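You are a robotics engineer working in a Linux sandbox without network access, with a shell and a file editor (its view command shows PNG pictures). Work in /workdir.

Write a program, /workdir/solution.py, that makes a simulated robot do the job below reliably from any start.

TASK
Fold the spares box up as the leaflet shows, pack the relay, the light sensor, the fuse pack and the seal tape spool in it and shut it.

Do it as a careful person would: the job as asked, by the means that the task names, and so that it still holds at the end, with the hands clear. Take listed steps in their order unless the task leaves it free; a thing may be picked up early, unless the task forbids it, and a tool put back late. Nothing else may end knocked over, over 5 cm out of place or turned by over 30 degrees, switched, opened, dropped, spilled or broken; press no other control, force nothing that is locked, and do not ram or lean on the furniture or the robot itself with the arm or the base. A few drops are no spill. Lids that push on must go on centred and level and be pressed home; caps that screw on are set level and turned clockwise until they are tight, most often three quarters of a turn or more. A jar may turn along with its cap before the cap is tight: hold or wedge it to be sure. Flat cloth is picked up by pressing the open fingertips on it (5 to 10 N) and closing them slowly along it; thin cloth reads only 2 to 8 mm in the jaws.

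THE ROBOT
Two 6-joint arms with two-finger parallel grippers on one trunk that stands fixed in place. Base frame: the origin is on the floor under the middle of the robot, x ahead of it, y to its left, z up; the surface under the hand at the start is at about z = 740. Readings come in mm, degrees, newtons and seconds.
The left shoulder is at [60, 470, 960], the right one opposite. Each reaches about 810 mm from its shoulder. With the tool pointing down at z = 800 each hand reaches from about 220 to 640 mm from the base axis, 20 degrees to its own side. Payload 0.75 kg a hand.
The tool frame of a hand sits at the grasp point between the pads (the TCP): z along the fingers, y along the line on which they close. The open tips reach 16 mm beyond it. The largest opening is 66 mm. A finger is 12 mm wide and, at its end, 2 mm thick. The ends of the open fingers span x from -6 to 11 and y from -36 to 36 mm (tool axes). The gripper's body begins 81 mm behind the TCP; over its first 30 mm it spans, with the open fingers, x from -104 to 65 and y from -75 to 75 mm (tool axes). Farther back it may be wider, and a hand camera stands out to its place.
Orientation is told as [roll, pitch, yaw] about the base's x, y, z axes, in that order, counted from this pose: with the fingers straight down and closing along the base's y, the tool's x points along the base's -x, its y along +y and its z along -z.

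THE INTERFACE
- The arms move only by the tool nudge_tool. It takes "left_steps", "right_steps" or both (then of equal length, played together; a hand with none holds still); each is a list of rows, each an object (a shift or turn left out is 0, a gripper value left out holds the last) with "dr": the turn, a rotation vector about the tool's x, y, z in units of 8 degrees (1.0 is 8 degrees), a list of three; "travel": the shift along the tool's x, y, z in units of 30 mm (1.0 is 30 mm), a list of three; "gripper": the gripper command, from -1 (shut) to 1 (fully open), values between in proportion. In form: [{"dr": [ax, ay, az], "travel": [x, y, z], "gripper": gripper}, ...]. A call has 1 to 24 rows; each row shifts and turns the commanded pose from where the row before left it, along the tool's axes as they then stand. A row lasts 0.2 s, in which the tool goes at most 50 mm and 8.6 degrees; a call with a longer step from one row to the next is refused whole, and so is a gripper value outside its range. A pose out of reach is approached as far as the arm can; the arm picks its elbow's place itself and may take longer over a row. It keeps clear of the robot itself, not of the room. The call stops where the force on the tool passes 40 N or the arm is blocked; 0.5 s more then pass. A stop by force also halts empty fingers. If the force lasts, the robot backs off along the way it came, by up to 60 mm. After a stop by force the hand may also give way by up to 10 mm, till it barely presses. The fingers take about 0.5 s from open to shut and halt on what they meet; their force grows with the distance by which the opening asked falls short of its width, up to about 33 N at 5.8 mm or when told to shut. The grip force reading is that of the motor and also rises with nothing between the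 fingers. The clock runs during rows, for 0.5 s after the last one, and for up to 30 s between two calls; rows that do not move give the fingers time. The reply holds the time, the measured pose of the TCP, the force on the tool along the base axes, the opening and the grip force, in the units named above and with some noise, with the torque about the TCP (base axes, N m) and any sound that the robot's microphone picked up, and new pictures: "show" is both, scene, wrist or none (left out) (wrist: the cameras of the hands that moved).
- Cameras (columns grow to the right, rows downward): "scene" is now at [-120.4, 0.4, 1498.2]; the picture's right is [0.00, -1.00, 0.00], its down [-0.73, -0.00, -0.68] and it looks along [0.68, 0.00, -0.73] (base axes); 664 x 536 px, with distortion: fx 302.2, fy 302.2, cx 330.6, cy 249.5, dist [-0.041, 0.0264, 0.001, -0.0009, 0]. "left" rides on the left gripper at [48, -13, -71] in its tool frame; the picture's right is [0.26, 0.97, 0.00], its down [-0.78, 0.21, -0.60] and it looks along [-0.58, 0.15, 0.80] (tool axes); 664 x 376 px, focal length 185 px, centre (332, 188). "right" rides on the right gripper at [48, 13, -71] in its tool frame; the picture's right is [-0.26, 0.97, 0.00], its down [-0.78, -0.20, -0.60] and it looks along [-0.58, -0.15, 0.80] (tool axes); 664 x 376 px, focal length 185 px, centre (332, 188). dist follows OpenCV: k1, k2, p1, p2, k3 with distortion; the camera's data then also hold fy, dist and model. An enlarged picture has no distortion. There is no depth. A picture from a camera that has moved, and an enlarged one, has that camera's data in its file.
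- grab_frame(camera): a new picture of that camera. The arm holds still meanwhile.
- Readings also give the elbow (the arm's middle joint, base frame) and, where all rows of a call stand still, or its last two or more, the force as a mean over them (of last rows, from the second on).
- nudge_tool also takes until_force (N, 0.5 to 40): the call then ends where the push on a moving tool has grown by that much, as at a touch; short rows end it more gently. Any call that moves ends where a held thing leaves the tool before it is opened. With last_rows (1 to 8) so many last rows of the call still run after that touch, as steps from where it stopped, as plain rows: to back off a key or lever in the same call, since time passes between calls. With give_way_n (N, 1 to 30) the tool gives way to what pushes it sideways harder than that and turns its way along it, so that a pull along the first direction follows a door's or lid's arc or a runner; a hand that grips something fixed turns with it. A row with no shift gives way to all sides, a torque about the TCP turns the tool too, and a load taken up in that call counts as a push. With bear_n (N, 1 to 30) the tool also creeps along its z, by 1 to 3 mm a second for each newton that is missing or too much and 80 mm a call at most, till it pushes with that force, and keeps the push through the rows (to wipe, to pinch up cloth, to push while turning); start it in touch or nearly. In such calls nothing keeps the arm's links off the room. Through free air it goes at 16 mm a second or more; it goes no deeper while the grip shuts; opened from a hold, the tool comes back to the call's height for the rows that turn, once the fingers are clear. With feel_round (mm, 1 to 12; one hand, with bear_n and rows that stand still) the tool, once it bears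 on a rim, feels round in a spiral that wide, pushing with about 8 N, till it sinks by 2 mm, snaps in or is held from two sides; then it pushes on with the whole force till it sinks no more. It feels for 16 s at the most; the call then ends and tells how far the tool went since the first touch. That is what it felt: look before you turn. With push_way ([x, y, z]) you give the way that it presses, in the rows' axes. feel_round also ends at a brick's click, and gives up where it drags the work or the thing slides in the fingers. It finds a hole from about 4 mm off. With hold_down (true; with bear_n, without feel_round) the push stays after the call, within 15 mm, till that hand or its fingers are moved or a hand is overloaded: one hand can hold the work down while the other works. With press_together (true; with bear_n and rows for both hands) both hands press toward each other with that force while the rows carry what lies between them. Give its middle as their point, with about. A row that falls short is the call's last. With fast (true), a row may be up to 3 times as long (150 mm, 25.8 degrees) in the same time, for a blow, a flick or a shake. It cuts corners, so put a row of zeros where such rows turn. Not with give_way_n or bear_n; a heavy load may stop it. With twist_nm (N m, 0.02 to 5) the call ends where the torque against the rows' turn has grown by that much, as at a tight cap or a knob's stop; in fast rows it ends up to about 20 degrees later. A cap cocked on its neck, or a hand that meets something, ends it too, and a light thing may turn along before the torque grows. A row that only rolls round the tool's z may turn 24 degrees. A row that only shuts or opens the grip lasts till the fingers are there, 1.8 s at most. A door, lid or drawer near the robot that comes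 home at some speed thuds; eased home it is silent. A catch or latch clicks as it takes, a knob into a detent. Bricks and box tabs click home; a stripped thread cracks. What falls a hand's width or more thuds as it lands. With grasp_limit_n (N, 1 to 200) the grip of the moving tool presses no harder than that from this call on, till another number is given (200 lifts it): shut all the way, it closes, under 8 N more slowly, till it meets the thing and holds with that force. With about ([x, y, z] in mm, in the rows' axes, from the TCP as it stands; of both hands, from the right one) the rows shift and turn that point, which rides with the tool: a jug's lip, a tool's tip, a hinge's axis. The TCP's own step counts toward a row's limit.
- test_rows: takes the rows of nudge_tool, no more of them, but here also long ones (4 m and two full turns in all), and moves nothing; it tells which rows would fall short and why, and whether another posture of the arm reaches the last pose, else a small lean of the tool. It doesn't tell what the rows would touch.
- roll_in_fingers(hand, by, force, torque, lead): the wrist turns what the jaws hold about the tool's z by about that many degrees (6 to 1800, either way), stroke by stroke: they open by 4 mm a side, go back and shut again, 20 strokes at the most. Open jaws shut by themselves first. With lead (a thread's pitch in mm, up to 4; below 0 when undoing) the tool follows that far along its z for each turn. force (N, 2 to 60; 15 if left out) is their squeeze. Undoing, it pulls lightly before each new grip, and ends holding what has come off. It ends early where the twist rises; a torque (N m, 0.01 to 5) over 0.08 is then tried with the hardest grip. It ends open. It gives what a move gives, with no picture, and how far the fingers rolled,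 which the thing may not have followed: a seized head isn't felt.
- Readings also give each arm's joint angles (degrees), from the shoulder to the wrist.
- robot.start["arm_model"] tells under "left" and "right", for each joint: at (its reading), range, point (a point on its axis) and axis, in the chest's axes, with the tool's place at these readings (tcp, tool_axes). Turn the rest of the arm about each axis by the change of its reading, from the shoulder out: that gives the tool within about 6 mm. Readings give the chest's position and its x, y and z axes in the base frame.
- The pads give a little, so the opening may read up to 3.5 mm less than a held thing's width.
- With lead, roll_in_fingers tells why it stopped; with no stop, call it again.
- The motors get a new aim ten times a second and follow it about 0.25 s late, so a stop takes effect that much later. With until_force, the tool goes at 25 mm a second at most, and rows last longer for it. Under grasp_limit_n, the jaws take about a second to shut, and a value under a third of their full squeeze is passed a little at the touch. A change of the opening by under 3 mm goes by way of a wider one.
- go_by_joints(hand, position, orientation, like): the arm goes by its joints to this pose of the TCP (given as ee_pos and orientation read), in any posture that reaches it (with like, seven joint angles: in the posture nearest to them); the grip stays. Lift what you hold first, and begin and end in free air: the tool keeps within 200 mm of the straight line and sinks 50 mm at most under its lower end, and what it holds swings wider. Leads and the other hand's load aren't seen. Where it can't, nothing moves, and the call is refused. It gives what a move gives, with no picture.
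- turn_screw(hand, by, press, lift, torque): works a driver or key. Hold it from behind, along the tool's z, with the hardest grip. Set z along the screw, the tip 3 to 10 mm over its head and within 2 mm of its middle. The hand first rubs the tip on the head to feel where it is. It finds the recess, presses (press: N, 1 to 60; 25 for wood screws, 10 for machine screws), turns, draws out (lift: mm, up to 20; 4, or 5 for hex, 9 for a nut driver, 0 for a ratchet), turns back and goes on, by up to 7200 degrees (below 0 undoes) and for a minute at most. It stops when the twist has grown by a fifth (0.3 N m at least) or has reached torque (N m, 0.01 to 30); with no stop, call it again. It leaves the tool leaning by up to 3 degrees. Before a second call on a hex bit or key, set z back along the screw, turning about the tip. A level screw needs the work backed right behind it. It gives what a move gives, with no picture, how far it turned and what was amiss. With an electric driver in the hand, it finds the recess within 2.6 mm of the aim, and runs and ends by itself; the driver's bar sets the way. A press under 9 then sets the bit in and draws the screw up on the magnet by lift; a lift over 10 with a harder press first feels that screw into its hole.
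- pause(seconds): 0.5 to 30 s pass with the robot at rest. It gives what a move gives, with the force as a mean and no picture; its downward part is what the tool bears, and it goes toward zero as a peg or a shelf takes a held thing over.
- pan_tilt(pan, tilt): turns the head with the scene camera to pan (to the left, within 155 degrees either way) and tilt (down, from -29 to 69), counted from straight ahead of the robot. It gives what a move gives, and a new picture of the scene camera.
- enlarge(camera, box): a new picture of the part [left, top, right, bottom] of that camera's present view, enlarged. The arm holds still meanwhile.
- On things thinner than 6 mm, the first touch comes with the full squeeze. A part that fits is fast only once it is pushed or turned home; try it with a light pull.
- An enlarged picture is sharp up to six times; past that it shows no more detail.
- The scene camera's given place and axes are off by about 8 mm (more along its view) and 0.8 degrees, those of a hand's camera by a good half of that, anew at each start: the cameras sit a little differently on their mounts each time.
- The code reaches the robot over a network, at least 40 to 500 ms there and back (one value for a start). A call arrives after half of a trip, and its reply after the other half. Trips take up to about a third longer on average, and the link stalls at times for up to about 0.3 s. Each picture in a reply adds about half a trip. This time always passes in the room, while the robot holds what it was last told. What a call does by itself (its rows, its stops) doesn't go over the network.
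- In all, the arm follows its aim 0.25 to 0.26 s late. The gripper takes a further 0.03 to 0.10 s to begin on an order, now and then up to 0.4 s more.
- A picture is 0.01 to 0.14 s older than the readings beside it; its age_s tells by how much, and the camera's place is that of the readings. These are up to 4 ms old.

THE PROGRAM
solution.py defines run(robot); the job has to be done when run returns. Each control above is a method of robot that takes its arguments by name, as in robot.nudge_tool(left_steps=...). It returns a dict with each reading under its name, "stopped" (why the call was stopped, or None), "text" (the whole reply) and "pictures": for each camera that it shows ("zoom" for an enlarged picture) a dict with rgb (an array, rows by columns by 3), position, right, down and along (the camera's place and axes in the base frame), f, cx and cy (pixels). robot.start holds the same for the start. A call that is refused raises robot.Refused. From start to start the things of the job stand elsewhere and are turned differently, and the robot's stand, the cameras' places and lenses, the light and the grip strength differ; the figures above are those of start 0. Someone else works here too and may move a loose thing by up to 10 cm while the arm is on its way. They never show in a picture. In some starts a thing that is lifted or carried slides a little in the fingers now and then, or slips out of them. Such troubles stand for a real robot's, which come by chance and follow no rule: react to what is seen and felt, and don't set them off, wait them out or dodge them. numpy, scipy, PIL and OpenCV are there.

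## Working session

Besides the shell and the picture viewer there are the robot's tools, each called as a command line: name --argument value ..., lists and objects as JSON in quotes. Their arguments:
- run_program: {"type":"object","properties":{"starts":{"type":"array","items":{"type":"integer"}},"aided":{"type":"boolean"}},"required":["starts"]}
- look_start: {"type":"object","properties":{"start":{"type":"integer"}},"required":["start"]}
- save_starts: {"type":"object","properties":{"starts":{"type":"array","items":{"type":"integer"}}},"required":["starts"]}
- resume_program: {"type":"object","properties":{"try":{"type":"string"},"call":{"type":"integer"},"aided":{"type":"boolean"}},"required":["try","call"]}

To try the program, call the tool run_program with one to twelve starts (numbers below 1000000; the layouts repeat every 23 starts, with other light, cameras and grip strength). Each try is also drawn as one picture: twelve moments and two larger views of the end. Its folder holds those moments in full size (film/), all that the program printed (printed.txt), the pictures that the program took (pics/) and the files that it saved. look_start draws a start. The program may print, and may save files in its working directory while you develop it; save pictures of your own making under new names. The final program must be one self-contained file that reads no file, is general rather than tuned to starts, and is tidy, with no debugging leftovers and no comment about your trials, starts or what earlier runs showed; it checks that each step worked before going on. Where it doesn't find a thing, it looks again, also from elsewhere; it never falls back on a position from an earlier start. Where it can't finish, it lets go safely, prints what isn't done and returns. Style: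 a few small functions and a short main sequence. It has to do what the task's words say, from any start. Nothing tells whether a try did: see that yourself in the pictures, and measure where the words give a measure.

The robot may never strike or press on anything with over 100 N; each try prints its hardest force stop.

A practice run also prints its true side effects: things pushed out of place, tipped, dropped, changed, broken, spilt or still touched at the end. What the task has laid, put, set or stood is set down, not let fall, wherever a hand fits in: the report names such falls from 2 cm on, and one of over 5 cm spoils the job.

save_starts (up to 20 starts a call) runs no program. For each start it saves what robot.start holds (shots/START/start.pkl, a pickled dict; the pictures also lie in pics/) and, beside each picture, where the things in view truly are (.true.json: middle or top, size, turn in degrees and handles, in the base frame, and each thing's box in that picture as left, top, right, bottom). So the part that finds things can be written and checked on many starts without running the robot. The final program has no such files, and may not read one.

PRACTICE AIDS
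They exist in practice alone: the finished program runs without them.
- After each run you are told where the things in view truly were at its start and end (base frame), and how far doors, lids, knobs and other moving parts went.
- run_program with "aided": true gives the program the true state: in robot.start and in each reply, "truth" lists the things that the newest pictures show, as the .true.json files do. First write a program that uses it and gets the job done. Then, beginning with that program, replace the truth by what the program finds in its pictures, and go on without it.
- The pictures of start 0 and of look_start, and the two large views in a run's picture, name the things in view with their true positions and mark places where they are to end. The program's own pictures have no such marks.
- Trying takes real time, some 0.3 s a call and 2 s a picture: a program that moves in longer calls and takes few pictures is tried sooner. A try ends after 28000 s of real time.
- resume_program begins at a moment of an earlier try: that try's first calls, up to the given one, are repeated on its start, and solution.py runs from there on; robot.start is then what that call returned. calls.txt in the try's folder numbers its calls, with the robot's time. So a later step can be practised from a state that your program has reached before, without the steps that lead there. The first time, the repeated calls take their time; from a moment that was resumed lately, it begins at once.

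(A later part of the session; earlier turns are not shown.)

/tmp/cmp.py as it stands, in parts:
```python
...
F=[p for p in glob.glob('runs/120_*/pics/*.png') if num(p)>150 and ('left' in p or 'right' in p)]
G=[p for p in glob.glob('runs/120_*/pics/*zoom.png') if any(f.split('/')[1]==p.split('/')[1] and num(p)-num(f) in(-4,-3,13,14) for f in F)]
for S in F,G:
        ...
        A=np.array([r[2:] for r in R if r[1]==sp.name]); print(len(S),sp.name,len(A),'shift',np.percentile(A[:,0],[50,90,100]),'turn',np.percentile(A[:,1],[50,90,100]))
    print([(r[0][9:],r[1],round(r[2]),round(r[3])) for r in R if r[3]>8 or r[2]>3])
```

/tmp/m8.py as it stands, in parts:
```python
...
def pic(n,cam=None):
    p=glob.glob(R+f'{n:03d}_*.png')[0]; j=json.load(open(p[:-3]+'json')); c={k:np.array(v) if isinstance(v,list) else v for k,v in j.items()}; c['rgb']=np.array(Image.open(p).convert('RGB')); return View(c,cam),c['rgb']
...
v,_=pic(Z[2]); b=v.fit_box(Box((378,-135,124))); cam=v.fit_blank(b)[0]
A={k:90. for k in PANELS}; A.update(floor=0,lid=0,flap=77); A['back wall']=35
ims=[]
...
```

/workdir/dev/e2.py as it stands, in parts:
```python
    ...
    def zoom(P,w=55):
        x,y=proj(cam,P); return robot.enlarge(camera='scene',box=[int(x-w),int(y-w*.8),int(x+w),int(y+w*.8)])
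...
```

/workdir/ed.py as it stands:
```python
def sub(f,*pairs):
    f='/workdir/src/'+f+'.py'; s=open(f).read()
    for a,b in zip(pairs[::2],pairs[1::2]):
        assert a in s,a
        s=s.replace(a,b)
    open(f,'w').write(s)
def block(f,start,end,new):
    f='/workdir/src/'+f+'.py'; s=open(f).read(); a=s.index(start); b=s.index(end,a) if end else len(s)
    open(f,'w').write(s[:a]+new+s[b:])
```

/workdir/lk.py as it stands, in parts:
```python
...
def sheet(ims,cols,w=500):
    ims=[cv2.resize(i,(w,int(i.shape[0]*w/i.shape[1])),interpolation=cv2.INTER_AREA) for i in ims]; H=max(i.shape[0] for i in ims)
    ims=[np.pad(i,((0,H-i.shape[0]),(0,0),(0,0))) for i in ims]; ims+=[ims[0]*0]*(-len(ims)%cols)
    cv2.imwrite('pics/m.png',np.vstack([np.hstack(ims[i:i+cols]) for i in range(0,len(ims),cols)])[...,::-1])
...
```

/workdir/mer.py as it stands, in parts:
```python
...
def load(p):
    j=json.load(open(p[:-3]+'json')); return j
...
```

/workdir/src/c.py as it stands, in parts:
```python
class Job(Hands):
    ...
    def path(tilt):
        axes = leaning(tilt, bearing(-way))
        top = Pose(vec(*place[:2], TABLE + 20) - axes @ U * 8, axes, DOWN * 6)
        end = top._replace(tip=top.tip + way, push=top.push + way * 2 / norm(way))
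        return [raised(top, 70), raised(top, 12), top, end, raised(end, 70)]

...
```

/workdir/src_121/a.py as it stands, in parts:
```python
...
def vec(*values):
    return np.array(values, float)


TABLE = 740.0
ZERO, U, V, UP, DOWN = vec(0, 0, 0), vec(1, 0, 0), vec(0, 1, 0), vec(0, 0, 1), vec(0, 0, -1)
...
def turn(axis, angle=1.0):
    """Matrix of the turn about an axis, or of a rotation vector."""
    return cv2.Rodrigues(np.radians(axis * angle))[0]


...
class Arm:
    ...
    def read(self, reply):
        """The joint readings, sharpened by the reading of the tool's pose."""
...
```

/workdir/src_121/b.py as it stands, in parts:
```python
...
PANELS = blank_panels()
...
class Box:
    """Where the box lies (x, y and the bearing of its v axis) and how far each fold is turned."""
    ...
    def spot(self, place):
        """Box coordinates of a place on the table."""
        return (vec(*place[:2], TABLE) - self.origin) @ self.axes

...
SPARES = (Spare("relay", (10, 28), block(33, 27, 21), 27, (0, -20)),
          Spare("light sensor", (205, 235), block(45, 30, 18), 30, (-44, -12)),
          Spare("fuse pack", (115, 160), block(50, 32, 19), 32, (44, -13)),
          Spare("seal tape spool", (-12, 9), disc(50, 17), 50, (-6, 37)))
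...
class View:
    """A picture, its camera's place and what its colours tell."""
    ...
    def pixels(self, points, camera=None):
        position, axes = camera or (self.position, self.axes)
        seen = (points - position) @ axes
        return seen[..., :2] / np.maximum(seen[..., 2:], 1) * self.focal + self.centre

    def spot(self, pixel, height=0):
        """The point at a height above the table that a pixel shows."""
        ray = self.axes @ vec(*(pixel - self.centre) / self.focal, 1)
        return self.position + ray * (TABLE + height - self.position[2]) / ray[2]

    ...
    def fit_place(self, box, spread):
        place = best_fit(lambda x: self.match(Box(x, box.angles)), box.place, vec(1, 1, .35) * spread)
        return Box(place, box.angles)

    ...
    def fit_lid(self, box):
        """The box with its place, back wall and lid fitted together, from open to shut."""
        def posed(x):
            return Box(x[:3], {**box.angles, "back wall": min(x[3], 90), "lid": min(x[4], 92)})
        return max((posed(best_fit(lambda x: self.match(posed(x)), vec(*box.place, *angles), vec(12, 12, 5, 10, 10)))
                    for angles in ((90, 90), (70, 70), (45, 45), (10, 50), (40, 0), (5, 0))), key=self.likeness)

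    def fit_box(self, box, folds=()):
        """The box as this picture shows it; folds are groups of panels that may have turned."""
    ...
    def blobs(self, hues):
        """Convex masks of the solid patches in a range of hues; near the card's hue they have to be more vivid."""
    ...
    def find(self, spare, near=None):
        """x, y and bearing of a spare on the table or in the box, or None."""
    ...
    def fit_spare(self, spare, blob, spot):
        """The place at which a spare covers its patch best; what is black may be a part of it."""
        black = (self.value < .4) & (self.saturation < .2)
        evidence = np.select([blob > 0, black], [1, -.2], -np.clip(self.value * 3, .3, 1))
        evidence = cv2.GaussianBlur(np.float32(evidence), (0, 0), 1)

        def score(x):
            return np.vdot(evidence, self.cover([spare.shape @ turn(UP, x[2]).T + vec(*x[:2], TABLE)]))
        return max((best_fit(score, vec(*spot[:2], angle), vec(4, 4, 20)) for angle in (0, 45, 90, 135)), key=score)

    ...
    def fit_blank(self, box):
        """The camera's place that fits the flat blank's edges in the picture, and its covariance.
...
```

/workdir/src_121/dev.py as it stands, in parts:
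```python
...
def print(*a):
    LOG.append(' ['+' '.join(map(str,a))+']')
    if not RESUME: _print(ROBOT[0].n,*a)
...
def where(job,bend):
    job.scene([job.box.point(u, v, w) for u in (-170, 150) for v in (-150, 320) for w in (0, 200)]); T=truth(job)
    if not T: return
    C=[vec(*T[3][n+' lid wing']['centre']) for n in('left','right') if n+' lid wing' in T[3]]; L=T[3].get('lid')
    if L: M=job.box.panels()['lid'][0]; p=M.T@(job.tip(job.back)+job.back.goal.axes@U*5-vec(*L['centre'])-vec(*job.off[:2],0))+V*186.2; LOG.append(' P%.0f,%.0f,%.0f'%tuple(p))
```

View /workdir/pics/m.png

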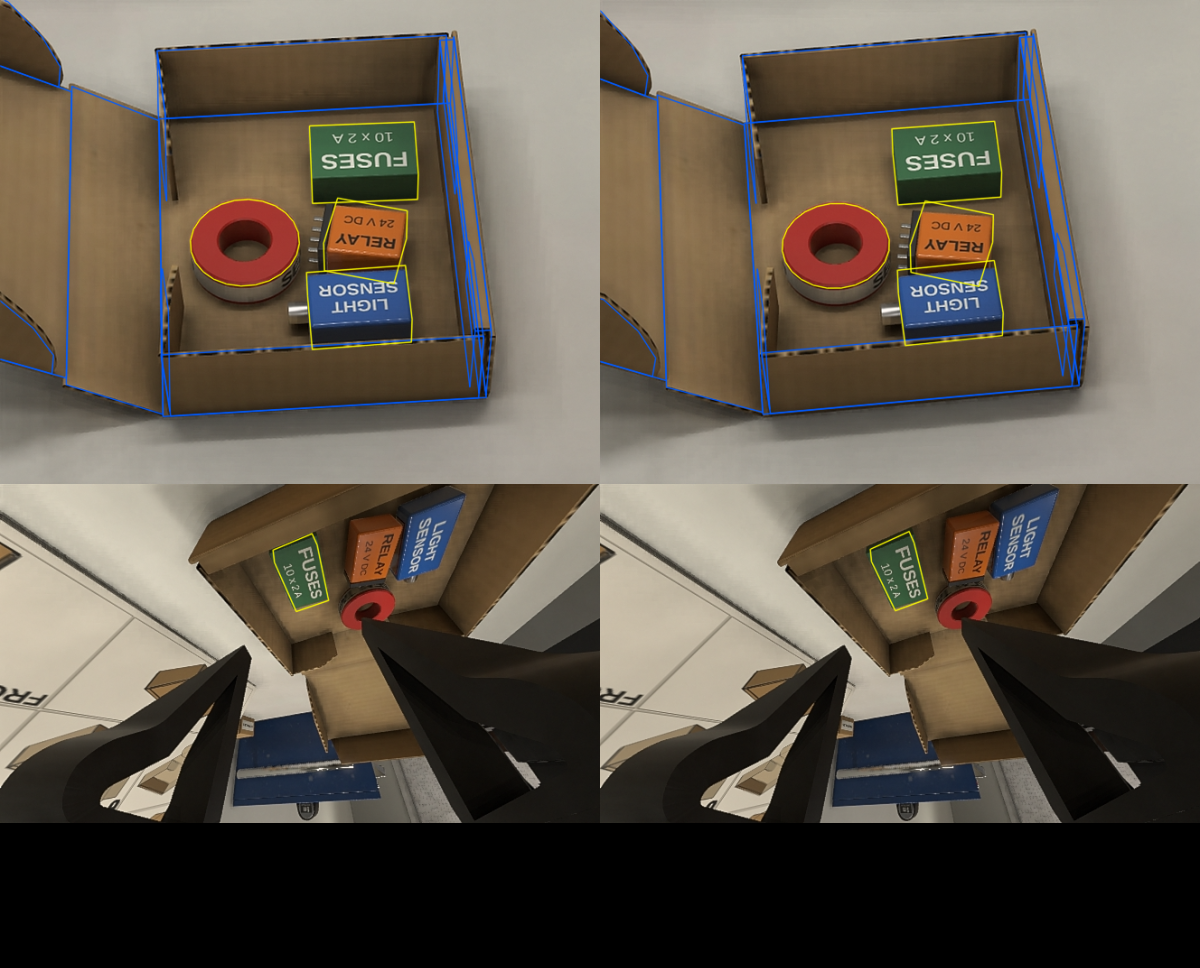

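```bash
cd /workdir && cat > /tmp/m9.py <<'P'
exec(open('/tmp/m8.py').read().split('ims=[]')[0])
for n,pl in (661,(433,-20,92)),(695,(301,-84,148)),(705,(301,-84,148)):
    v,rgb=pic(n,cam); b=v.fit_box(v.fit_lid(Box(pl,A)),[['flap']]); print(n,b.place,[round(b.angles[k]) for k in('back wall','lid','flap')])
ims=[]; sp=SPARES[2]; num=lambda f:int(f.split('/')[-1].split('_')[0])
for r in '3008','2993','2990','2992','2997','3000':
    p=sorted([p for p in glob.glob(f'runs/121_start{r}/pics/*right.png') if num(p)>150],key=num)[0]; R=p[:p.rindex('/')+1]
    v,rgb=pic(num(p)); x=v.find(sp); P=sp.shape@turn(UP,x[2]).T+vec(*x[:2],TABLE); px=v.pixels(P); m=np.int32(px.mean(0)); K=3
    im=cv2.resize(rgb[m[1]-50:m[1]+50,m[0]-50:m[0]+50],None,fx=K,fy=K,interpolation=cv2.INTER_CUBIC); q=np.int32((px-m+50.5)*K)
    for a in range(8):
        for b in (1,2,4): cv2.line(im,tuple(map(int,q[a])),tuple(map(int,q[a^b])),(255,255,0),1)
    for b in v.blobs(sp.hues): cv2.drawContours(im,cv2.findContours(cv2.resize(b[m[1]-50:m[1]+50,m[0]-50:m[0]+50],None,fx=K,fy=K,interpolation=0),0,1)[0],-1,(255,0,0),1)
    t=np.int32(px[np.argsort(px[:,1])[:2]].mean(0))+(0,2); print(r,x,v.hue[t[1],t[0]],v.saturation[t[1],t[0]],v.value[t[1],t[0]]); ims.append(im)
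sheet(ims,3,300)
P
python3 /tmp/m9.py
```

```text
661 [435.3 -24.1  92.1] [-271, 92, 138]
695 [301.8 -96.2 148.1] [84, 87, 62]
705 [301.8 -95.5 148.1] [86, 84, 64]
3008 [ 638.7 -323.6  201.8] 131.38359 0.3621696 0.26704547
2993 [ 434.5 -308.1  182.1] 124.90434 0.27878776 0.23809524
2990 [ 484.6 -387.2  136.4] 128.94907 0.40438846 0.19298245
2992 [ 389.5 -363.8   60. ] 141.03735 0.10818131 0.47738692
2997 [ 362.4 -363.7  152.5] 130.92444 0.06834445 0.328125
3000 [ 473.5 -333.6  169.4] 131.40535 0.10345143 0.27748692
```

View /workdir/pics/m.png

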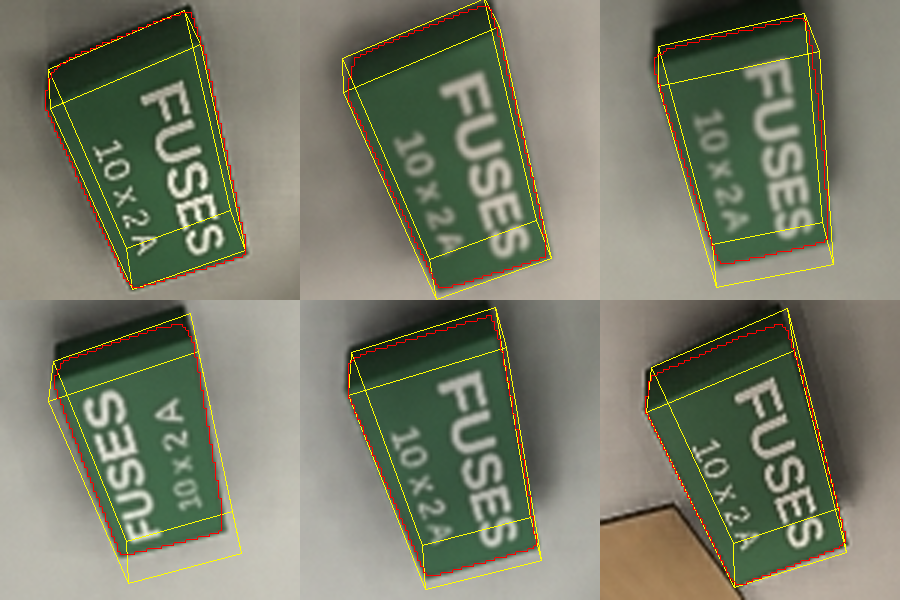

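```bash
cd /workdir && python3 - <<'P'
from ed import *
sub('b','''            return Box(x[:3], {**box.angles, "back wall": min(x[3], 90), "lid": min(x[4], 92)})
''','''            wall, lid = np.clip(x[3:], -15, (90, 92))
            return Box(x[:3], {**box.angles, "back wall": wall, "lid": lid})
''',
'''        black = (self.value < .4) & (self.saturation < .2)
        evidence = np.select([blob > 0, black], [1, -.2], -np.clip(self.value * 3, .3, 1))
        evidence = cv2.GaussianBlur(np.float32(evidence), (0, 0), 1)
''','''        black = self.value < np.where(self.saturation < .2, .4, .2)
        evidence = cv2.GaussianBlur(np.float32(np.select([blob > 0, black], [1, -.2], -1)), (0, 0), 1)
''')
P
python3 /tmp/m9.py; sed -i 's/r\[3\]>8 or r\[2\]>3/r[3]>8 or r[2]>7/' /tmp/cmp.py; python3 /tmp/cmp.py; cat > /tmp/st.py <<'P'
import sys; sys.path.insert(0,'/workdir')
from lk import *
from multiprocessing import Pool
num=lambda f:int(f.split('/')[-1].split('_')[0])
def pic(p):
    j=json.load(open(p[:-3]+'json')); c={k:np.array(v) if isinstance(v,list) else v for k,v in j.items()}; c['rgb']=np.array(Image.open(p).convert('RGB')); return c
def one(d):
    Z=sorted(glob.glob(d+'/pics/*zoom.png'),key=num); N=list(map(num,Z)); s=1 if int(d.split('start')[1])%23 in(3,18) else -1
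    v=View(pic(Z[0])); b=max((v.fit_place(Box((430,0,90*s+k)),40) for k in(-30,0,30)),key=v.match); v=View(pic(Z[2])); cam=v.fit_blank(v.fit_box(b))[0]
    i=max(i for i in range(len(N)-3) if N[i+3]-N[i]==3); A={k:90. for k in PANELS}; A.update(floor=0,lid=0,flap=77); A['back wall']=35
    v=View(pic(Z[i+3]),cam); b=v.fit_box(v.fit_lid(Box((425,-10*s,90*s),A))); o=d[-4:]
    for sp in SPARES:
        p=v.find(sp); m=b.spot(p); u,w,_=(m+sp.shape@turn(UP,p[2]).T@b.axes).T; o+=f' {m[0]*-s:.0f},{m[1]:.0f} j{np.max([abs(u)-75,-48-w,w-72]):.0f}|'
    for k in -5,-2:
        c=View(pic(Z[k]),cam).fit_lid(b); o+=f" {c.angles['back wall']+c.angles['lid']:.0f}/{View(pic(Z[k+1]),cam).fit_box(c,[['flap']]).angles['flap']:.0f}"
    return o
with Pool(2) as P: print('\n'.join(P.map(one,[d for d in sorted(glob.glob(f'runs/{sys.argv[1]}_*')) if '3008' not in d])))
P
time python3 /tmp/st.py 121
```

```text
661 [435.2 -23.8  92.3] [90, 88, 81]
695 [301.8 -96.2 148.1] [84, 87, 62]
705 [301.8 -95.5 148.1] [86, 84, 64]
3008 [ 638.7 -323.8   21.8] 131.38359 0.3621696 0.26704547
2993 [ 434.5 -308.1  182.1] 124.90434 0.27878776 0.23809524
2990 [ 487.7 -390.3  138.2] 124.936584 0.034482732 0.33333334
2992 [ 388.3 -366.8   59.9] 128.24165 0.096947186 0.36180905
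2997 [ 364.  -364.9  -26.8] 108.26433 0.057970982 0.375
3000 [ 473.9 -333.7  -10.6] 126.972565 0.08493027 0.29319373
36 relay 11 shift [3.8 6.4 7.6] turn [0.4 1.2 3.4]
36 light sensor 14 shift [0.2 0.5 0.5] turn [0.1 1.1 1.3]
36 fuse pack 11 shift [0.4 4.8 6. ] turn [0.6 1.1 1.2]
36 seal tape spool 9 shift [0.1 0.3 0.5] turn [0. 0. 0.]
[('start18/pics/330_left.png', 'relay', 8, 1)]
35 relay 32 shift [0.3 1.2 3.8] turn [ 0.9  5.7 75.6]
35 light sensor 33 shift [ 0.2  1.9 14.7] turn [ 0.2  3.8 83.9]
35 fuse pack 34 shift [ 0.5  1.5 15.2] turn [ 0.4  3.8 86.3]
35 seal tape spool 32 shift [0.2 0.6 1.2] turn [0. 0. 0.]
[('start18/pics/394_zoom.png', 'fuse pack', 15, 86), ('start13/pics/360_zoom.png', 'relay', 1, 76), ('start6/pics/410_zoom.png', 'light sensor', 15, 84)]
2990 -11,-29 j1| -50,-18 j-7| 37,-8 j-15| -8,31 j-16| 179/68 180/66
2991 -9,-24 j-5| -50,-20 j-5| 36,-15 j-8| -10,28 j-19| 178/71 182/142
2992 -11,-26 j-5| -48,-19 j-5| 38,-24 j1| -9,23 j-24| 179/77 178/77
2993 -0,-31 j1| -38,-12 j-13| 45,-13 j-9| -4,38 j-9| 178/79 178/92
2994 -10,-22 j-6| -49,-10 j-10| 35,-18 j-5| -9,29 j-19| 178/71 178/80
2995 -10,-26 j-3| -49,-13 j-11| 39,-17 j-6| -6,29 j-18| 180/130 178/78
2997 -8,-22 j-8| -48,-16 j-9| 38,-11 j-12| -7,28 j-19| 180/132 180/132
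2998 -10,-28 j-1| -47,-11 j-11| 36,-21 j-2| -8,28 j-20| 178/82 180/135
3000 -9,-21 j-8| -49,-13 j-11| 38,-9 j-14| -9,31 j-16| 178/73 178/78
3001 -10,-27 j-1| -49,-16 j-9| 36,-12 j-11| -6,33 j-14| 179/71 179/126
3002 -8,-32 j3| -46,-14 j-11| 37,-17 j-6| -6,30 j-17| 178/68 179/68
real	0m42.059s
user	1m16.059s
sys	0m0.329s
```

```bash
cd /workdir && cat mk.sh && wc -l src/*.py solution.py && cat src/c.py
```

```text
#!/bin/bash
# mk.sh [plain | run call 'python steps'] ; env STOP
cd /workdir; cat src/a.py src/b.py src/c.py > solution.py
[ "$1" == plain ] && sed -i "/^ *#D /d" solution.py && exit
python3 - "$@" <<'P'
import sys,glob,pickle,base64,os,re
s=open('solution.py').read()
s=re.sub(r'^( *)#D (.*)$',r'\1\2',s,flags=re.M)+open('src/dev.py').read()
if os.environ.get('STOP'): s+=f"STOP={os.environ['STOP']!r}\n"
if os.environ.get("INJECT"): s+="INJECT=1\n"
if os.environ.get("TRIES"): s+=f"TRIES={os.environ['TRIES']}\n"
if len(sys.argv)>1:
    f=open(glob.glob(f'runs/{sys.argv[1]}*/states.pkl')[0],'rb')
    while True:
        S=pickle.load(f)
        if S['n']==int(sys.argv[2]): break
    s+=f"RESUME=pickle.loads(base64.b64decode({base64.b64encode(pickle.dumps(S))!r}))\ndef steps(job):\n    "+sys.argv[3].replace('\\n','\n    ')+'\n'
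open('solution.py','w').write(s)
P
   392 src/a.py
   333 src/b.py
   940 src/c.py
   126 src/dev.py
  1644 solution.py
  3435 total
class Job(Hands):
    """The hands, together with what the cameras have shown."""

    def __init__(self, robot):
        super().__init__(robot)
        self.wide = View(robot.start["pictures"]["scene"])
        self.camera = self.box = self.table_edge = self.table_side = None
        self.station = None   # x and y at which the box is worked on, and how far it may lie from there

    @property
    def front(self):
        """The arm on the side of the front wall."""
        return self.arms[int(self.box.place[2] > 0)]

    @property
    def back(self):
        return self.other(self.front)

    def inward(self, arm):
        """The sign of v in which an arm reaches across the box."""
        return 1 if arm is self.front else -1

    def clearance(self, pose):
        """How far a hand keeps from the robot's base, the cabinet left of the table and the leaflet."""
        x, y, z = (pose.tip + Arm.HULL @ pose.axes.T).T
        foot, middle = max(615, self.table_edge + 385), self.table_side - 460
        leaflet = np.maximum(foot + (z - TABLE) / 5 - x, abs(y - middle) - 215)
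        return np.min([np.maximum(x - 195, z - 830), self.table_side + 35 - y, leaflet])

    def room(self, arm, *poses):
        """Degrees left in the joints along a path, or half millimetres round the hand; 10 is ample."""
        return min(arm.plan(poses)[0], min(map(self.clearance, poses)) / 2, 10)

    def turn_head(self, pan):
        """Begin afresh from another standpoint of the scene camera."""
        self.call("pan_tilt", pan=pan, tilt=47)
        self.wide, self.camera, self.box = View(self.reply["pictures"]["scene"]), None, None

    def scene(self, points):
        """An enlarged view of the scene camera that takes in some points."""
        pixels = self.wide.pixels(np.array(points, float))
        size = np.tile(self.wide.card.shape[::-1], 2)
        box = np.clip(np.r_[pixels.min(0), pixels.max(0)], 0, size - 1)
        return View(self.robot.enlarge(camera="scene", box=[int(b) for b in box])["pictures"]["zoom"], self.camera)

    def overview(self):
        return self.scene([(x, y, TABLE) for x in (170, 780) for y in (-520, 520)])

    def close_up(self):
        ends = [matrix @ PANELS[name][1].mean(0) + shift for name, (matrix, shift) in self.box.panels().items()]
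        return self.scene([end + vec(x, y, 0) for end in ends for x in (-85, 85) for y in (-85, 85)])

    def wrist(self, arm):
        """A view of a hand's camera, with the joint readings and the camera's place on the tool."""
        self.call("pause", seconds=.5)
        view, q = View(self.robot.grab_frame(camera=arm.name)["pictures"][arm.name]), arm.read(self.reply)
        tip, axes = arm.chain(q)[2:]
        mount = axes.T @ (view.position - tip), axes.T @ view.axes
        view.position, view.axes = arm.camera(q, mount)
        return view, q, mount

    def search(self):
        """Find the box anywhere on the table."""
        view = self.overview()
        guesses = ([Box((430, 0, way + d)) for way in (-90, 90) for d in (-30, 0, 30)] if self.box is None else
                   [Box(self.box.place + (0, y, 0), self.box.angles) for y in (-90, 0, 90)])
        self.box = max((view.fit_place(box, 40) for box in guesses), key=view.match)
        return view

    def look(self, *folds):
        """Measure the box and some of its folds; returns how far it lies from where it was thought."""
        before = self.box
        for _ in range(3):
            view, guess = self.close_up(), self.box
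            self.box = view.fit_box(guess, [[names] if isinstance(names, str) else names for names in folds])
            if view.agreement(self.box) < .85:
                self.search()
            elif self.box.distance(guess) < 30:
                return self.box.distance(before)
        raise Trouble("the box is not where it can be made out")

    def approach(self, arm, path, height=70):
        """Hover over the first pose of path(), and follow the box if it has moved meanwhile."""
        for _ in range(3):
            self.hover(arm, *path(), height=height)
            if self.look() < 10:
                return
        raise Trouble("the box does not lie still")


def attempt(job, what, act, done, tries=5, placed=True):
    """Do a step, with the box at its station, till a look shows that it is done."""
    for _ in range(tries):
        if placed and job.station:
            slide(job)
        try:
            act()
            job.park()
        except Trouble as why:
            print(f"{what}: {why}")
            job.recover()
        try:
            if done():
                return
            print(f"{what}: not yet")
        except Trouble as why:
            print(f"{what}: {why}")
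    raise Unfinished(what)


# ---------------------------------------------------------------- calibration

# Bearing, tilt and roll of the hand, and how far it stands back from and above the blank's middle.
SURVEY = ((50, 10, 0, 90, 190), (10, 25, 0, 90, 150), (95, 25, 0, 100, 130), (60, 25, -90, 20, 140),
          (100, 40, -60, 90, 110), (50, 25, 70, 60, 150), (20, 35, 110, 60, 110), (50, 40, 150, 110, 110),
          (60, 30, 0, 130, 90))


def survey_poses(job, arm):
    """The poses of SURVEY that an arm can take with ease, drawn towards its shoulder where need be."""
    for towards, tilt, roll, back, height in SURVEY:
        axes = leaning(tilt, -arm.side * towards) @ turn(UP, -arm.side * roll)
        sight = axes @ vec(-.15, arm.side * .1, 1)
        tip = job.box.point(0, 50, height) - turn(UP, bearing(sight)) @ U * back
        for share in np.arange(0, .5, .03):
            pose = Pose(tip + (arm.shoulder - tip) * (share, share, 0), axes, ZERO, 66)
            room, q = arm.plan([pose])
            if room > 8 and 30 < q[2] < 160 and q[4] > 0 and job.clearance(pose) > 10:
                yield pose
                break


def survey(job, arm):
    """Views of the flat blank from many postures of one arm."""
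    for pose in survey_poses(job, arm):
        try:
            job.travel(arm, pose)
        except Refusal:
            arm.restart(job.reply)
        else:
            yield (arm, *job.wrist(arm))
    job.park()


def fit_arms(job, shots):
    """Fit the arms' errors (15 values each) and the blank's shift and turn to the views of the blank."""
    seen = []
    for arm, view, q, mount in shots:
        view.position, view.axes = arm.camera(q, mount)
        view.aim(job.box)
        fit = view.fit_blank(job.box)
        if fit:
            seen.append((arm, q, mount, fit[0], np.linalg.cholesky(np.linalg.inv(.3 * (fit[1] + np.eye(6)))).T))
    if min(sum(shot[0] is arm for shot in seen) for arm in job.arms) < 4:
        raise Trouble("the hands' cameras do not make out the blank")
    spread = np.tile(vec(1, 1, 1, 3, 2, 3, 4, 4, 4, .4, .4, .4, 2, 2, 2), 2)

    def with_blank(x, position, axes):
        turned, origin = turn(UP, x[32]), job.box.origin
        return origin + vec(x[30], x[31], 0) + turned @ (position - origin), turned @ axes

    def misses(x):
        found = [x[:30] / spread]
        for arm, q, mount, camera, weights in seen:
            position, axes = with_blank(x, *camera)
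            model_position, model_axes = arm.camera(q, mount, x[:15] if arm.side > 0 else x[15:30])
            found.append(weights @ np.r_[axes.T @ (model_position - position),
                                         np.radians(turn_vector(axes.T @ model_axes)) * 300])
        return np.concatenate(found)

    x = least_squares(misses, np.zeros(33), loss="soft_l1").x
    job.arms[0].errors, job.arms[1].errors = x[:15], x[15:30]
    job.camera = with_blank(x, *job.camera)
    job.box = Box(job.box.place + x[30:])


def calibrate(job):
    """Use the flat blank as a target to bring the scene camera and both arms into one frame."""
    calibrated, pans = False, cycle((8, -8))

    def act():
        nonlocal calibrated
        job.park()
        if job.box is not None:
            job.turn_head(next(pans))
        job.table_edge, job.table_side = job.search().table_edges()
        job.look()
        fit = job.close_up().fit_blank(job.box)
        if fit is None:
            raise Trouble("the scene camera does not make out the blank")
        job.camera = fit[0]
        shots = [shot for arm in job.arms for shot in survey(job, arm)]
        if job.look() > 3:
            raise Trouble("the blank has been moved")
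        for _ in range(2):
            fit_arms(job, shots)
        job.table_edge, job.table_side = job.overview().table_edges()
        calibrated = True

    attempt(job, "finding the blank", act, lambda: calibrated)


# ---------------------------------------------------------------- holding and sliding the box

def holding_pose(job, arm, u, v, tilt, swing, w=3, force=0):
    return job.box.pose((u, v, w), slant(tilt, (90 + swing) * job.inward(arm)), push=DOWN * force)


def holding_swing(job, arm, spot):
    """The room left in the joints by the best swing of a holding hand, and that swing."""
    def room(swing):
        pose = holding_pose(job, arm, *spot, swing)
        return min(arm.plan([raised(pose, 70), pose])[0], 8)

    swing = max((0, -20, 20, -40, 40), key=room)
    return room(swing), swing


def hold(job, arm, *spot, force=26):
    """Press the box down on the table with the shut fingertips at u, v and some tilt."""
    pose = partial(holding_pose, job, arm, *spot, holding_swing(job, arm, spot)[1])
    job.approach(arm, lambda: [pose()])
    job.go(arm, pose(w=12), step=20)
    job.go(arm, pose(w=4), pose(force=.6 * force), step=5)
    job.press(arm, force)
    if job.look() > 12:
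        raise Trouble("the box has moved under the hand")


def side_grip(job, arm, sign, v, tilt, box=None, w=26, gap=0, force=0):
    """The pose in which the jaws straddle a standing side."""
    z = slant(tilt, 90 * job.inward(arm))
    return (box or job.box).pose((86.6 * sign, v, w), z, push=DOWN * force, gap=gap, edge=5)


def rim_grip(job, tilt=50, box=None, w=31, gap=0, force=0, back=0, tip=0):
    """The pose in which the jaws straddle the front wall from the robot's side, clear of the lid's way.

    With tip, the box is tipped forwards on the foot of that wall.
    """
    z, foot, tipped = slant(tilt, 180), V * -73, turn(U, tip)
    point = foot + tipped @ (vec(48, -68.2, w) - z * back - foot)
    return (box or job.box).pose(point, tipped @ z, tipped @ DOWN, DOWN * force, gap, edge=5)


def take_wall(job, arm, grip, gap=44):
    """Lower the open jaws over a wall and shut them on it."""
    job.approach(arm, lambda: [grip(gap=gap)], height=60)
    job.go(arm, grip(gap=gap))
    if job.grip(arm, 0) < .5:
        raise Trouble("the jaws have missed the wall")


def wall_grips(job):
    """The ways to take hold of a standing wall: arm, grip and its height."""
    if job.box.angles["inner wall"] > 80:
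        return [(job.front, partial(rim_grip, job, tilt), 31) for tilt in (35, 42, 50)]
    signs = [sign for end, sign in ENDS if job.box.angles[end + " side"] > 70]
    if not signs:
        raise Trouble("no wall stands")
    return [(arm, partial(side_grip, job, arm, sign, -25 * job.inward(arm), tilt), 26)
            for tilt, arm, sign in product((25, 38), job.arms, signs)]


def slide(job):
    """Take the box by a standing wall and slide it to its station, square to the robot."""
    x, y, leeway = job.station

    def goal():
        return Box((x, y, 90 * np.sign(job.box.place[2])), job.box.angles)

    def room(choice):
        arm, grip, _ = choice
        return min(arm.plan([raised(grip(), 60), grip(), grip(box=goal())])[0], 10)

    def act():
        arm, grip, w = max(wall_grips(job), key=room)
        take_wall(job, arm, grip)
        #D if RESUME: note(job, 'held', arm, True)
        job.go(arm, grip(w=w + 3), grip(box=goal(), w=w + 3), grip(box=goal(), w=w - 1))
        job.box = goal()
        #D if RESUME: note(job, 'there', arm, True)
        job.grip(arm, 44)
        #D if RESUME: note(job, 'open', arm, True)
        job.lift(arm, 70)
        #D if RESUME: note(job, 'up', arm, True)

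    def done():
        job.look()
        return job.box.distance(goal()) < 1.3 * leeway

    if job.box.distance(goal()) > leeway:
        attempt(job, "sliding the box", act, done, placed=False)


# ---------------------------------------------------------------- the sides

ENDS = ("near", 1), ("far", -1)

# A side, the arm that folds it, a point on its hinge and the way to its edge; the way the fingers
# lean along the hinge, and by how much; and u, v and tilt of the other hand's hold.
Crease = namedtuple("Crease", "panel arm hinge out along lean spot")
SPLAY = 9          # how far the fingers lean outwards
OVERBENT = 160     # the angle from which a side springs back to upright


def edge_pose(job, fold, angle, lift=0, squeeze=0, away=0, w=0, inset=0, deep=0):
    """The pose in which the inner face of the outer finger meets a side's edge at some angle."""
    axes, tipped = np.stack([fold.out, fold.along, UP], 1), turn(V, -angle)
    point = (vec(away, 0, 1.5 + w) + tipped @ vec(WALL - inset, 0, -1.5)
             + deep * vec(-np.sin(np.radians(SPLAY)), 0, -1))
    return job.box.pose(fold.hinge + axes @ point, axes @ turn(V, SPLAY) @ slant(fold.lean, 90), -fold.along,
                        axes @ tipped @ vec(-squeeze, 0, lift), 66, fold.out)


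def feel_table(job, fold):
    """Touch the table beside a panel's edge; returns the crease at the height that was felt."""
    arm, edge = fold.arm, partial(edge_pose, job, fold)
    job.go(arm, edge(0, away=6, w=10), step=20)
    job.go(arm, edge(0, away=5, w=2), edge(0, -2, away=5), step=3)
    return fold._replace(hinge=fold.hinge + UP * np.clip(job.tip(arm)[2] - arm.goal.tip[2], -2, 4))


def pry(job, fold):
    """Dig a fingertip in under a flat panel's cut edge and lift it, so that it stays off the table."""
    arm, edge = fold.arm, partial(edge_pose, job, fold)
    for squeeze, dig in (11, 7), (13, 10), (16, 12):
< truncated lines 354-604 >
...ck, 32), over(-135 * way, 40), over(-125 * way, 76), over(v, 76), over(v, 10)]


def choose_grasp(job, spare, place):
    """The room that the handiest grasp leaves, its arm, and its tilt, bearing and skew."""
    def room(grasp):
        path = carrying_path(job, arm, spare, place, *grasp)
        return job.room(arm, raised(path[0], 70), *path)

    def merit(grasp):
        tilt, towards, skew = grasp
        turning = max(0, abs(wrap(towards + 90 * arm.side)) - 90)
        return room(grasp) - abs(skew) / 2 - abs(tilt - 20) / 10 - turning / 30

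    arm = job.arms[int(place[1] < job.box.place[1])]
    bearings = np.arange(0, 120, 30) * -arm.side if spare.width == 50 else (place[2], place[2] + 180)
    best = max(product((20, 10, 25, 0), bearings, (0, -8, 8, -16, 16)), key=merit)
    return room(best), arm, *best


def way_clear(job, spare, place, room):
    """The shift that brings a spare away from the tray's walls, or to where a hand has room for it."""
    spot, half = job.box.spot(place), vec(86.6, 68.2, 0)
    outside = spot - np.clip(spot, -half, half)
    if not outside.any():
        return job.box.axes @ (np.clip(spot, np.minimum(45 - half, 0), np.maximum(half - 45, 0)) - spot)
    if norm(outside) < 60 or choose_grasp(job, spare, place)[0] >= room:
        return job.box.axes @ outside * max(0, 60 / norm(outside) - 1)
    way = vec(450, 300 * np.sign(place[1]), 0) - vec(*place[:2], 0)
    return way * 70 / norm(way)


def drag(job, place, way):
    """Press the shut fingertips on a spare and draw it along."""
    def path(tilt):
        axes = leaning(tilt, bearing(-way))
        top = Pose(vec(*place[:2], TABLE + 20) - axes @ U * 8, axes, DOWN * 6)
        end = top._replace(tip=top.tip + way, push=top.push + way * 2 / norm(way))
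        return [raised(top, 70), raised(top, 12), top, end, raised(end, 70)]

    arm, tilt = max(product(job.arms, (15, 25, 5, 35, 45)), key=lambda pair: job.room(pair[0], *path(pair[1])))
    job.travel(arm, *path(tilt))
    job.go(arm, *path(tilt)[1:], step=8)
    job.park()


def alike(spare, a, b):
    """Whether two sightings of a spare agree."""
    return norm(a[:2] - b[:2]) < 12 and (spare.width == 50 or abs(wrap(2 * (a[2] - b[2]))) < 40)


def hover_over(job, spare, place):
    """Bring a hand over a spare and look again till two sightings agree; returns the arm and its path()."""
    seen = []
    for _ in range(4):
        _, arm, tilt, towards, skew = choose_grasp(job, spare, place)
        path = partial(carrying_path, job, arm, spare, place, tilt, towards, skew)
        job.hover(arm, path()[0]._replace(gap=66), *path(), height=70)
        if any(alike(spare, place, other) for other in seen):
            return arm, path
        seen.append(place)
        place = job.wrist(arm)[0].find(spare, near=place)
        if place is None:
            job.park()
            place = locate(job, spare)
        elif alike(spare, place, seen[-1]):
            askew = 0 if spare.width == 50 else wrap(2 * (place[2] - towards)) / 2
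            path = partial(carrying_path, job, arm, spare, place, tilt, towards + askew, skew)
            if arm.plan(path())[0] > 0:
                return arm, path
    raise Trouble("no grasp of it is found")


def take(job, spare, place):
    """Grip a spare; returns the arm and its path() into the box."""
    gap = min(66, spare.width + 18) if norm(job.box.spot(place)) < 110 else 66
    arm, path = hover_over(job, spare, place)
    pick = path()[0]._replace(gap=gap)
    job.go(arm, raised(pick, 60), pick)
    if job.grip(arm, 0) < 15:
        raise Trouble("the jaws have missed it")
    return arm, path


def misplacement(job, spare):
    """How far a spare lies from its place, and how far it juts out of the room that wings and flap leave."""
    place = job.scene([job.box.point(u, v) for u in (-150, 120) for v in (-130, 130)]).find(spare)
    if place is None:
        return np.inf, np.inf
    middle = job.box.spot(place)
    u, v, _ = (middle + spare.shape @ turn(UP, place[2]).T @ job.box.axes).T
    return norm(middle[:2] - slot(job, spare)), np.max([abs(u) - 75, -48 - v, v - 72])


def pack(job, spare):
    """Pick up a spare and set it down in its place in the box; each try widens the allowances."""
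    tries, laid = 0, False

    def act():
        nonlocal laid
        place, laid = locate(job, spare), False
        way = way_clear(job, spare, place, room=3 * tries)
        if norm(way) > 20:
            drag(job, place, way)
            place = locate(job, spare)
        arm, path = take(job, spare, place)
        arm.loaded = True
        *over, down = path()
        job.go(arm, *over[1:], step=15)
        job.go(arm, *(path()[-2:] if job.look() > 8 else [down]), step=8, rest=2)
        job.grip(arm, min(66, job.gap(arm) + 8))
        arm.loaded, laid = False, True
        job.lift(arm, 80)

    def done():
        nonlocal tries
        tries += 1
        job.look()
        distance, jut = misplacement(job, spare)
        return (laid or tries > 2) and max(distance - 18, jut) < 3 * (tries - 1)

    attempt(job, "packing the " + spare.name, act, done)


def pack_spares(job):
    job.station = *job.station[:2], 25
    for spare in SPARES:
        pack(job, spare)


def check_spares(job):
    """Pack anew any spare that has got into the lid's way."""
    slide(job)
    for spare in SPARES:
        if misplacement(job, spare)[1] > 3:
            pack(job, spare)


# ---------------------------------------------------------------- the lid

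# A fold and the panel that is pinched to turn it; the sign of u; u and v of the pinch on the flat blank, how
# far the fingers are turned from the blank's length, and how far back they are clear of the card; the angle
# to which the fold is turned, and the least that it has to keep in the end.
Bend = namedtuple("Bend", "panel held sign spot skew clear top least")
BENDS = (Bend("back wall", "lid", 1, (15, 235), 20, 76, 95, 25),
         Bend("near wing", "near wing", 1, (112, 217), 20, 45, 135, 65),
         Bend("near wing", "near wing", 1, (117, 222), 36, 45, 165, 90),
         Bend("far wing", "far wing", -1, (112, 217), 20, 45, 135, 65),
         Bend("far wing", "far wing", -1, (117, 222), 36, 45, 165, 90),
         Bend("flap", "flap", 1, (-25, 270), 14, 45, 135, 62))
LEANING_LID = {"back wall": 33., "lid": 0.}   # lets one hand turn the wings and the flap all the way


def take_rim(job):
    take_wall(job, job.front, partial(rim_grip, job))
    job.go(job.front, rim_grip(job, force=10))


def leave_rim(job):
    job.go(job.front, rim_grip(job))
    job.grip(job.front, 22)
    loose, clear = (rim_grip(job, w=40, gap=22, back=back) for back in (10, 50))
    job.go(job.front, loose, clear, clear._replace(tip=clear.tip + job.box.axes @ vec(0, -70, 10)), step=10)


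def look_at_lid(job, *folds):
    """Measure the lid, wherever it has sprung back to, and some of its folds; returns its slope."""
    view = job.scene([job.box.point(u, v, w) for u in (-170, 150) for v in (-170, 300) for w in (0, 160)])
    job.box = view.fit_lid(job.box)
    job.look(*folds)
    return job.box.angles["back wall"] + job.box.angles["lid"]


def pinch_pose(job, bend, angle, gap=0, back=0):
    """The pose in which the jaws straddle a panel at some angle; they are turned to suit the leaning lid."""
    def held(angles):
        matrix, shift = Box(job.box.place, {**job.box.angles, **angles, bend.panel: angle}).panels()[bend.held]
        return matrix * (bend.sign, 1, 1), shift

    (matrix, shift), (leant, _), along = held({}), held(LEANING_LID), turn(DOWN, bend.skew) @ -V
    axes = tool_axes(leant @ along, leant @ U)
    return Pose(matrix @ (vec(*bend.spot, 1.5) - along * back) + shift - axes @ U * 5, axes, ZERO, gap)


def turn_panel(job, bend):
    """Pinch a panel of the lid and turn its fold; the box is tipped for this if the lid lies too low."""
    arm, pinch = job.back, partial(pinch_pose, job, bend)
    too_low = max(0, 19 - look_at_lid(job))
    job.box.angles["back wall"] += too_low
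    start, rest = job.box.angles[bend.panel], .57 * bend.top
    outside, astride = pinch(start, 66, bend.clear), pinch(start, 66)
    closing = pinch(start, 30), pinch(start, 7)
    job.box.angles.update(LEANING_LID)
    job.travel(arm, outside, astride, *map(pinch, np.linspace(start, bend.top, 11)))
    job.go(job.front, rim_grip(job, force=3, tip=.58 * too_low))
    job.go(arm, astride)
    job.go(job.front, rim_grip(job, force=10))
    job.go(arm, *closing, rest=2)
    #D where(job, bend)
    if job.grip(arm, 0) < .5:
        raise Trouble("the jaws have missed it")
    job.go(arm, *map(pinch, np.linspace(start, bend.top, 11)))
    job.call("pause", seconds=10)
    #D snap(job, 'top%.1f' % job.gap(arm), arm)
    job.box.angles[bend.panel] = rest
    job.go(arm, *map(pinch, np.linspace(bend.top, rest, 5)))
    job.grip(arm, 24)
    job.go(arm, pinch(rest, 24, back=80))


def bend_panel(job, bend):
    """Make a fold of the lid while the other hand keeps the box in place; each try asks a degree less."""
    least = count(bend.least, -1)

    def act():
        take_rim(job)
        turn_panel(job, bend)
        leave_rim(job)

    def done():
        look_at_lid(job, bend.panel)
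        return job.box.angles[bend.panel] > next(least)

    attempt(job, "folding the " + bend.panel, act, done)


def on_lid(point, wall, lid=0):
    """Where a point of the flat lid gets to when the back wall and the lid are turned up."""
    hinge, height = vec(0, 71.6, 1.5), V * WALL
    return hinge + turn(U, wall) @ (height + turn(U, lid) @ (point - hinge - height))


def lid_push(job, wall, lid, radius=100, force=0):
    """The pose of the finger behind the lid when the back wall and the lid are turned up."""
    return job.box.pose(on_lid(vec(0, 119.6 + radius, -1.5), wall, lid), slant(40, -90),
                        push=turn(U, wall + lid) @ UP * force)


def raise_lid(job):
    """Push the lid up and over the top while the other hand keeps the box in place."""
    arm, push = job.back, partial(lid_push, job)
    take_rim(job)
    job.hover(arm, push(7, 0, 195), push(20, 0, 118), push(90, 0), push(90, 90))
    job.go(arm, push(7, 0, 195), push(7, 0, 118), push(20, 0, 118))
    job.go(arm, push(40, 0, 120, 1), push(60, 0, 118, 1), push(80, 0, 110, 1), push(90, 0, force=2))
    job.go(arm, push(90, 15, force=3), push(90, 27, force=2), push(90, 37, force=2), step=8)
    job.box.angles.update({"back wall": 90., "lid": 37.})
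    #D note(job, 'over', arm, True)
    leave_rim(job)


def tuck_wings(job):
    """Push the lid on till its wings are in between the sides."""
    arm, push = job.back, partial(lid_push, job)
    job.go(arm, push(90, 47, force=2), push(90, 57, force=2), step=5, rest=2)
    job.box.angles["lid"] = 57.
    #D note(job, 'wings', arm, True)
    if job.tip(arm)[2] > push(90, 50).tip[2]:
        raise Trouble("a wing does not go in")


def tuck_flap(job):
    """With one finger against the front wall, push the flap in over it with the other as the lid sinks."""
    arm, front, push = job.back, job.front, partial(lid_push, job)

    def tuck(v, w):
        return job.box.pose((0, v, w), slant(62, 90), U, gap=42, finger=DOWN, edge=5)

    job.travel(front, tuck(-150, 90), tuck(-115, 41), tuck(-69, 41), tuck(-69, 25))
    job.look("lid")
    job.move({arm: [push(90, 69, force=2)], front: [tuck(-115, 41)]}, step=8)
    #D note(job, 'ready', arm, True); note(job, 'F', front)
    job.go(front, tuck(-85, 41), tuck(-69, 41), tuck(-69, 33), step=5)
    #D note(job, 'in', front, True); inject(job, 0)
    job.move({arm: [push(88, 81, force=4)], front: [tuck(-69, 25)]}, step=4, rest=2)
    #D note(job, 'down', arm, True); note(job, 'F', front)
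    if job.tip(arm)[2] > push(90, 75).tip[2]:
        raise Trouble("the lid does not go down")
    job.move({arm: [push(88, 85, force=4)], front: [tuck(-100, 27)]}, step=5)
    #D note(job, 'out', arm, True)
    job.go(arm, push(90, 90, force=4), push(90, 90, force=8), step=5, rest=10)
    #D note(job, 'shut', arm, True)
    job.go(front, tuck(-140, 100), step=20)
    job.lift(arm, 90)


def stays_shut(job):
    """Whether the lid is down and its flap in, once the card has had time to spring back."""
    job.call("pause", seconds=12)
    return look_at_lid(job, "flap") > 170 and job.box.angles["flap"] > 55


def press_shut(job):
    """Press the lid's front edge and the top of the front wall down flat."""
    def top(w, force=0):
        return job.box.pose((0, -65, w), DOWN, -V, DOWN * force, edge=5)

    job.approach(job.front, lambda: [top(62), top(52)], height=40)
    job.go(job.front, top(62), top(54, 2), top(52, 18), step=6, rest=10)
    #D note(job, 'home', job.front, True)
    job.lift(job.front)


def shut(job):
    """Swing the lid over, tuck its wings and flap in and press it home."""
    def act():
        raise_lid(job)
        tuck_wings(job)
        tuck_flap(job)

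    attempt(job, "shutting the lid", act, partial(stays_shut, job))
    attempt(job, "pressing the lid home", partial(press_shut, job), partial(stays_shut, job), placed=False)


# ---------------------------------------------------------------- the job

def folding_y(job):
    """A y for the box at which its front strip, and if possible its lid, are clear of the spares."""
    view, way = job.overview(), job.front.side
    places = [view.find(spare) for spare in SPARES]
    ys = [place[1] * way for place in places if place is not None and abs(place[0] - 405) < 150]
    least, most = [y + 322 for y in ys if y < 0], [y - 232 for y in ys if y > 0]
    return way * np.clip(min([max([15] + least)] + most), -20, 50)


def fold_tray(job):
    """Stand up the sides, turn in the four ears and lock the front wall over the front two."""
    y = folding_y(job)
    ways = zip(*(side_creases(job, *end) for end in ENDS))
    near_first = handiest(job, (fold for pair in ways for fold in pair)).panel == "near side"
    first, second = ENDS if near_first else ENDS[::-1]
    fold_side(job, *first)
    job.station = 405 if near_first else max(430, job.table_edge + 155), y, 15
    fold_side(job, *second)
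    job.station = 405, y, 15
    for way in 1, -1:
        for end, sign in ENDS:
            fold_ear(job, end, sign, way)
    start_front(job)
    roll_front(job)


def fold_lid(job):
    """Stand up the back wall with the lid, then fold in the lid's wings and its flap."""
    side = job.front.side
    job.station = 405, -55 if side > 0 else min(55, job.table_side - 390), 30
    for bend in BENDS:
        bend_panel(job, bend)
    job.station = 425, 10 if side > 0 else min(-10, job.table_side - 400), 30


def run(robot):
    job = Job(robot)
    try:
        calibrate(job)
        fold_tray(job)
        pack_spares(job)
        fold_lid(job)
        check_spares(job)
        shut(job)
        print("The box is folded, packed and shut.")
    except (Unfinished, Trouble) as why:
        print(f"Not done: {why}, and the steps after it.")
```

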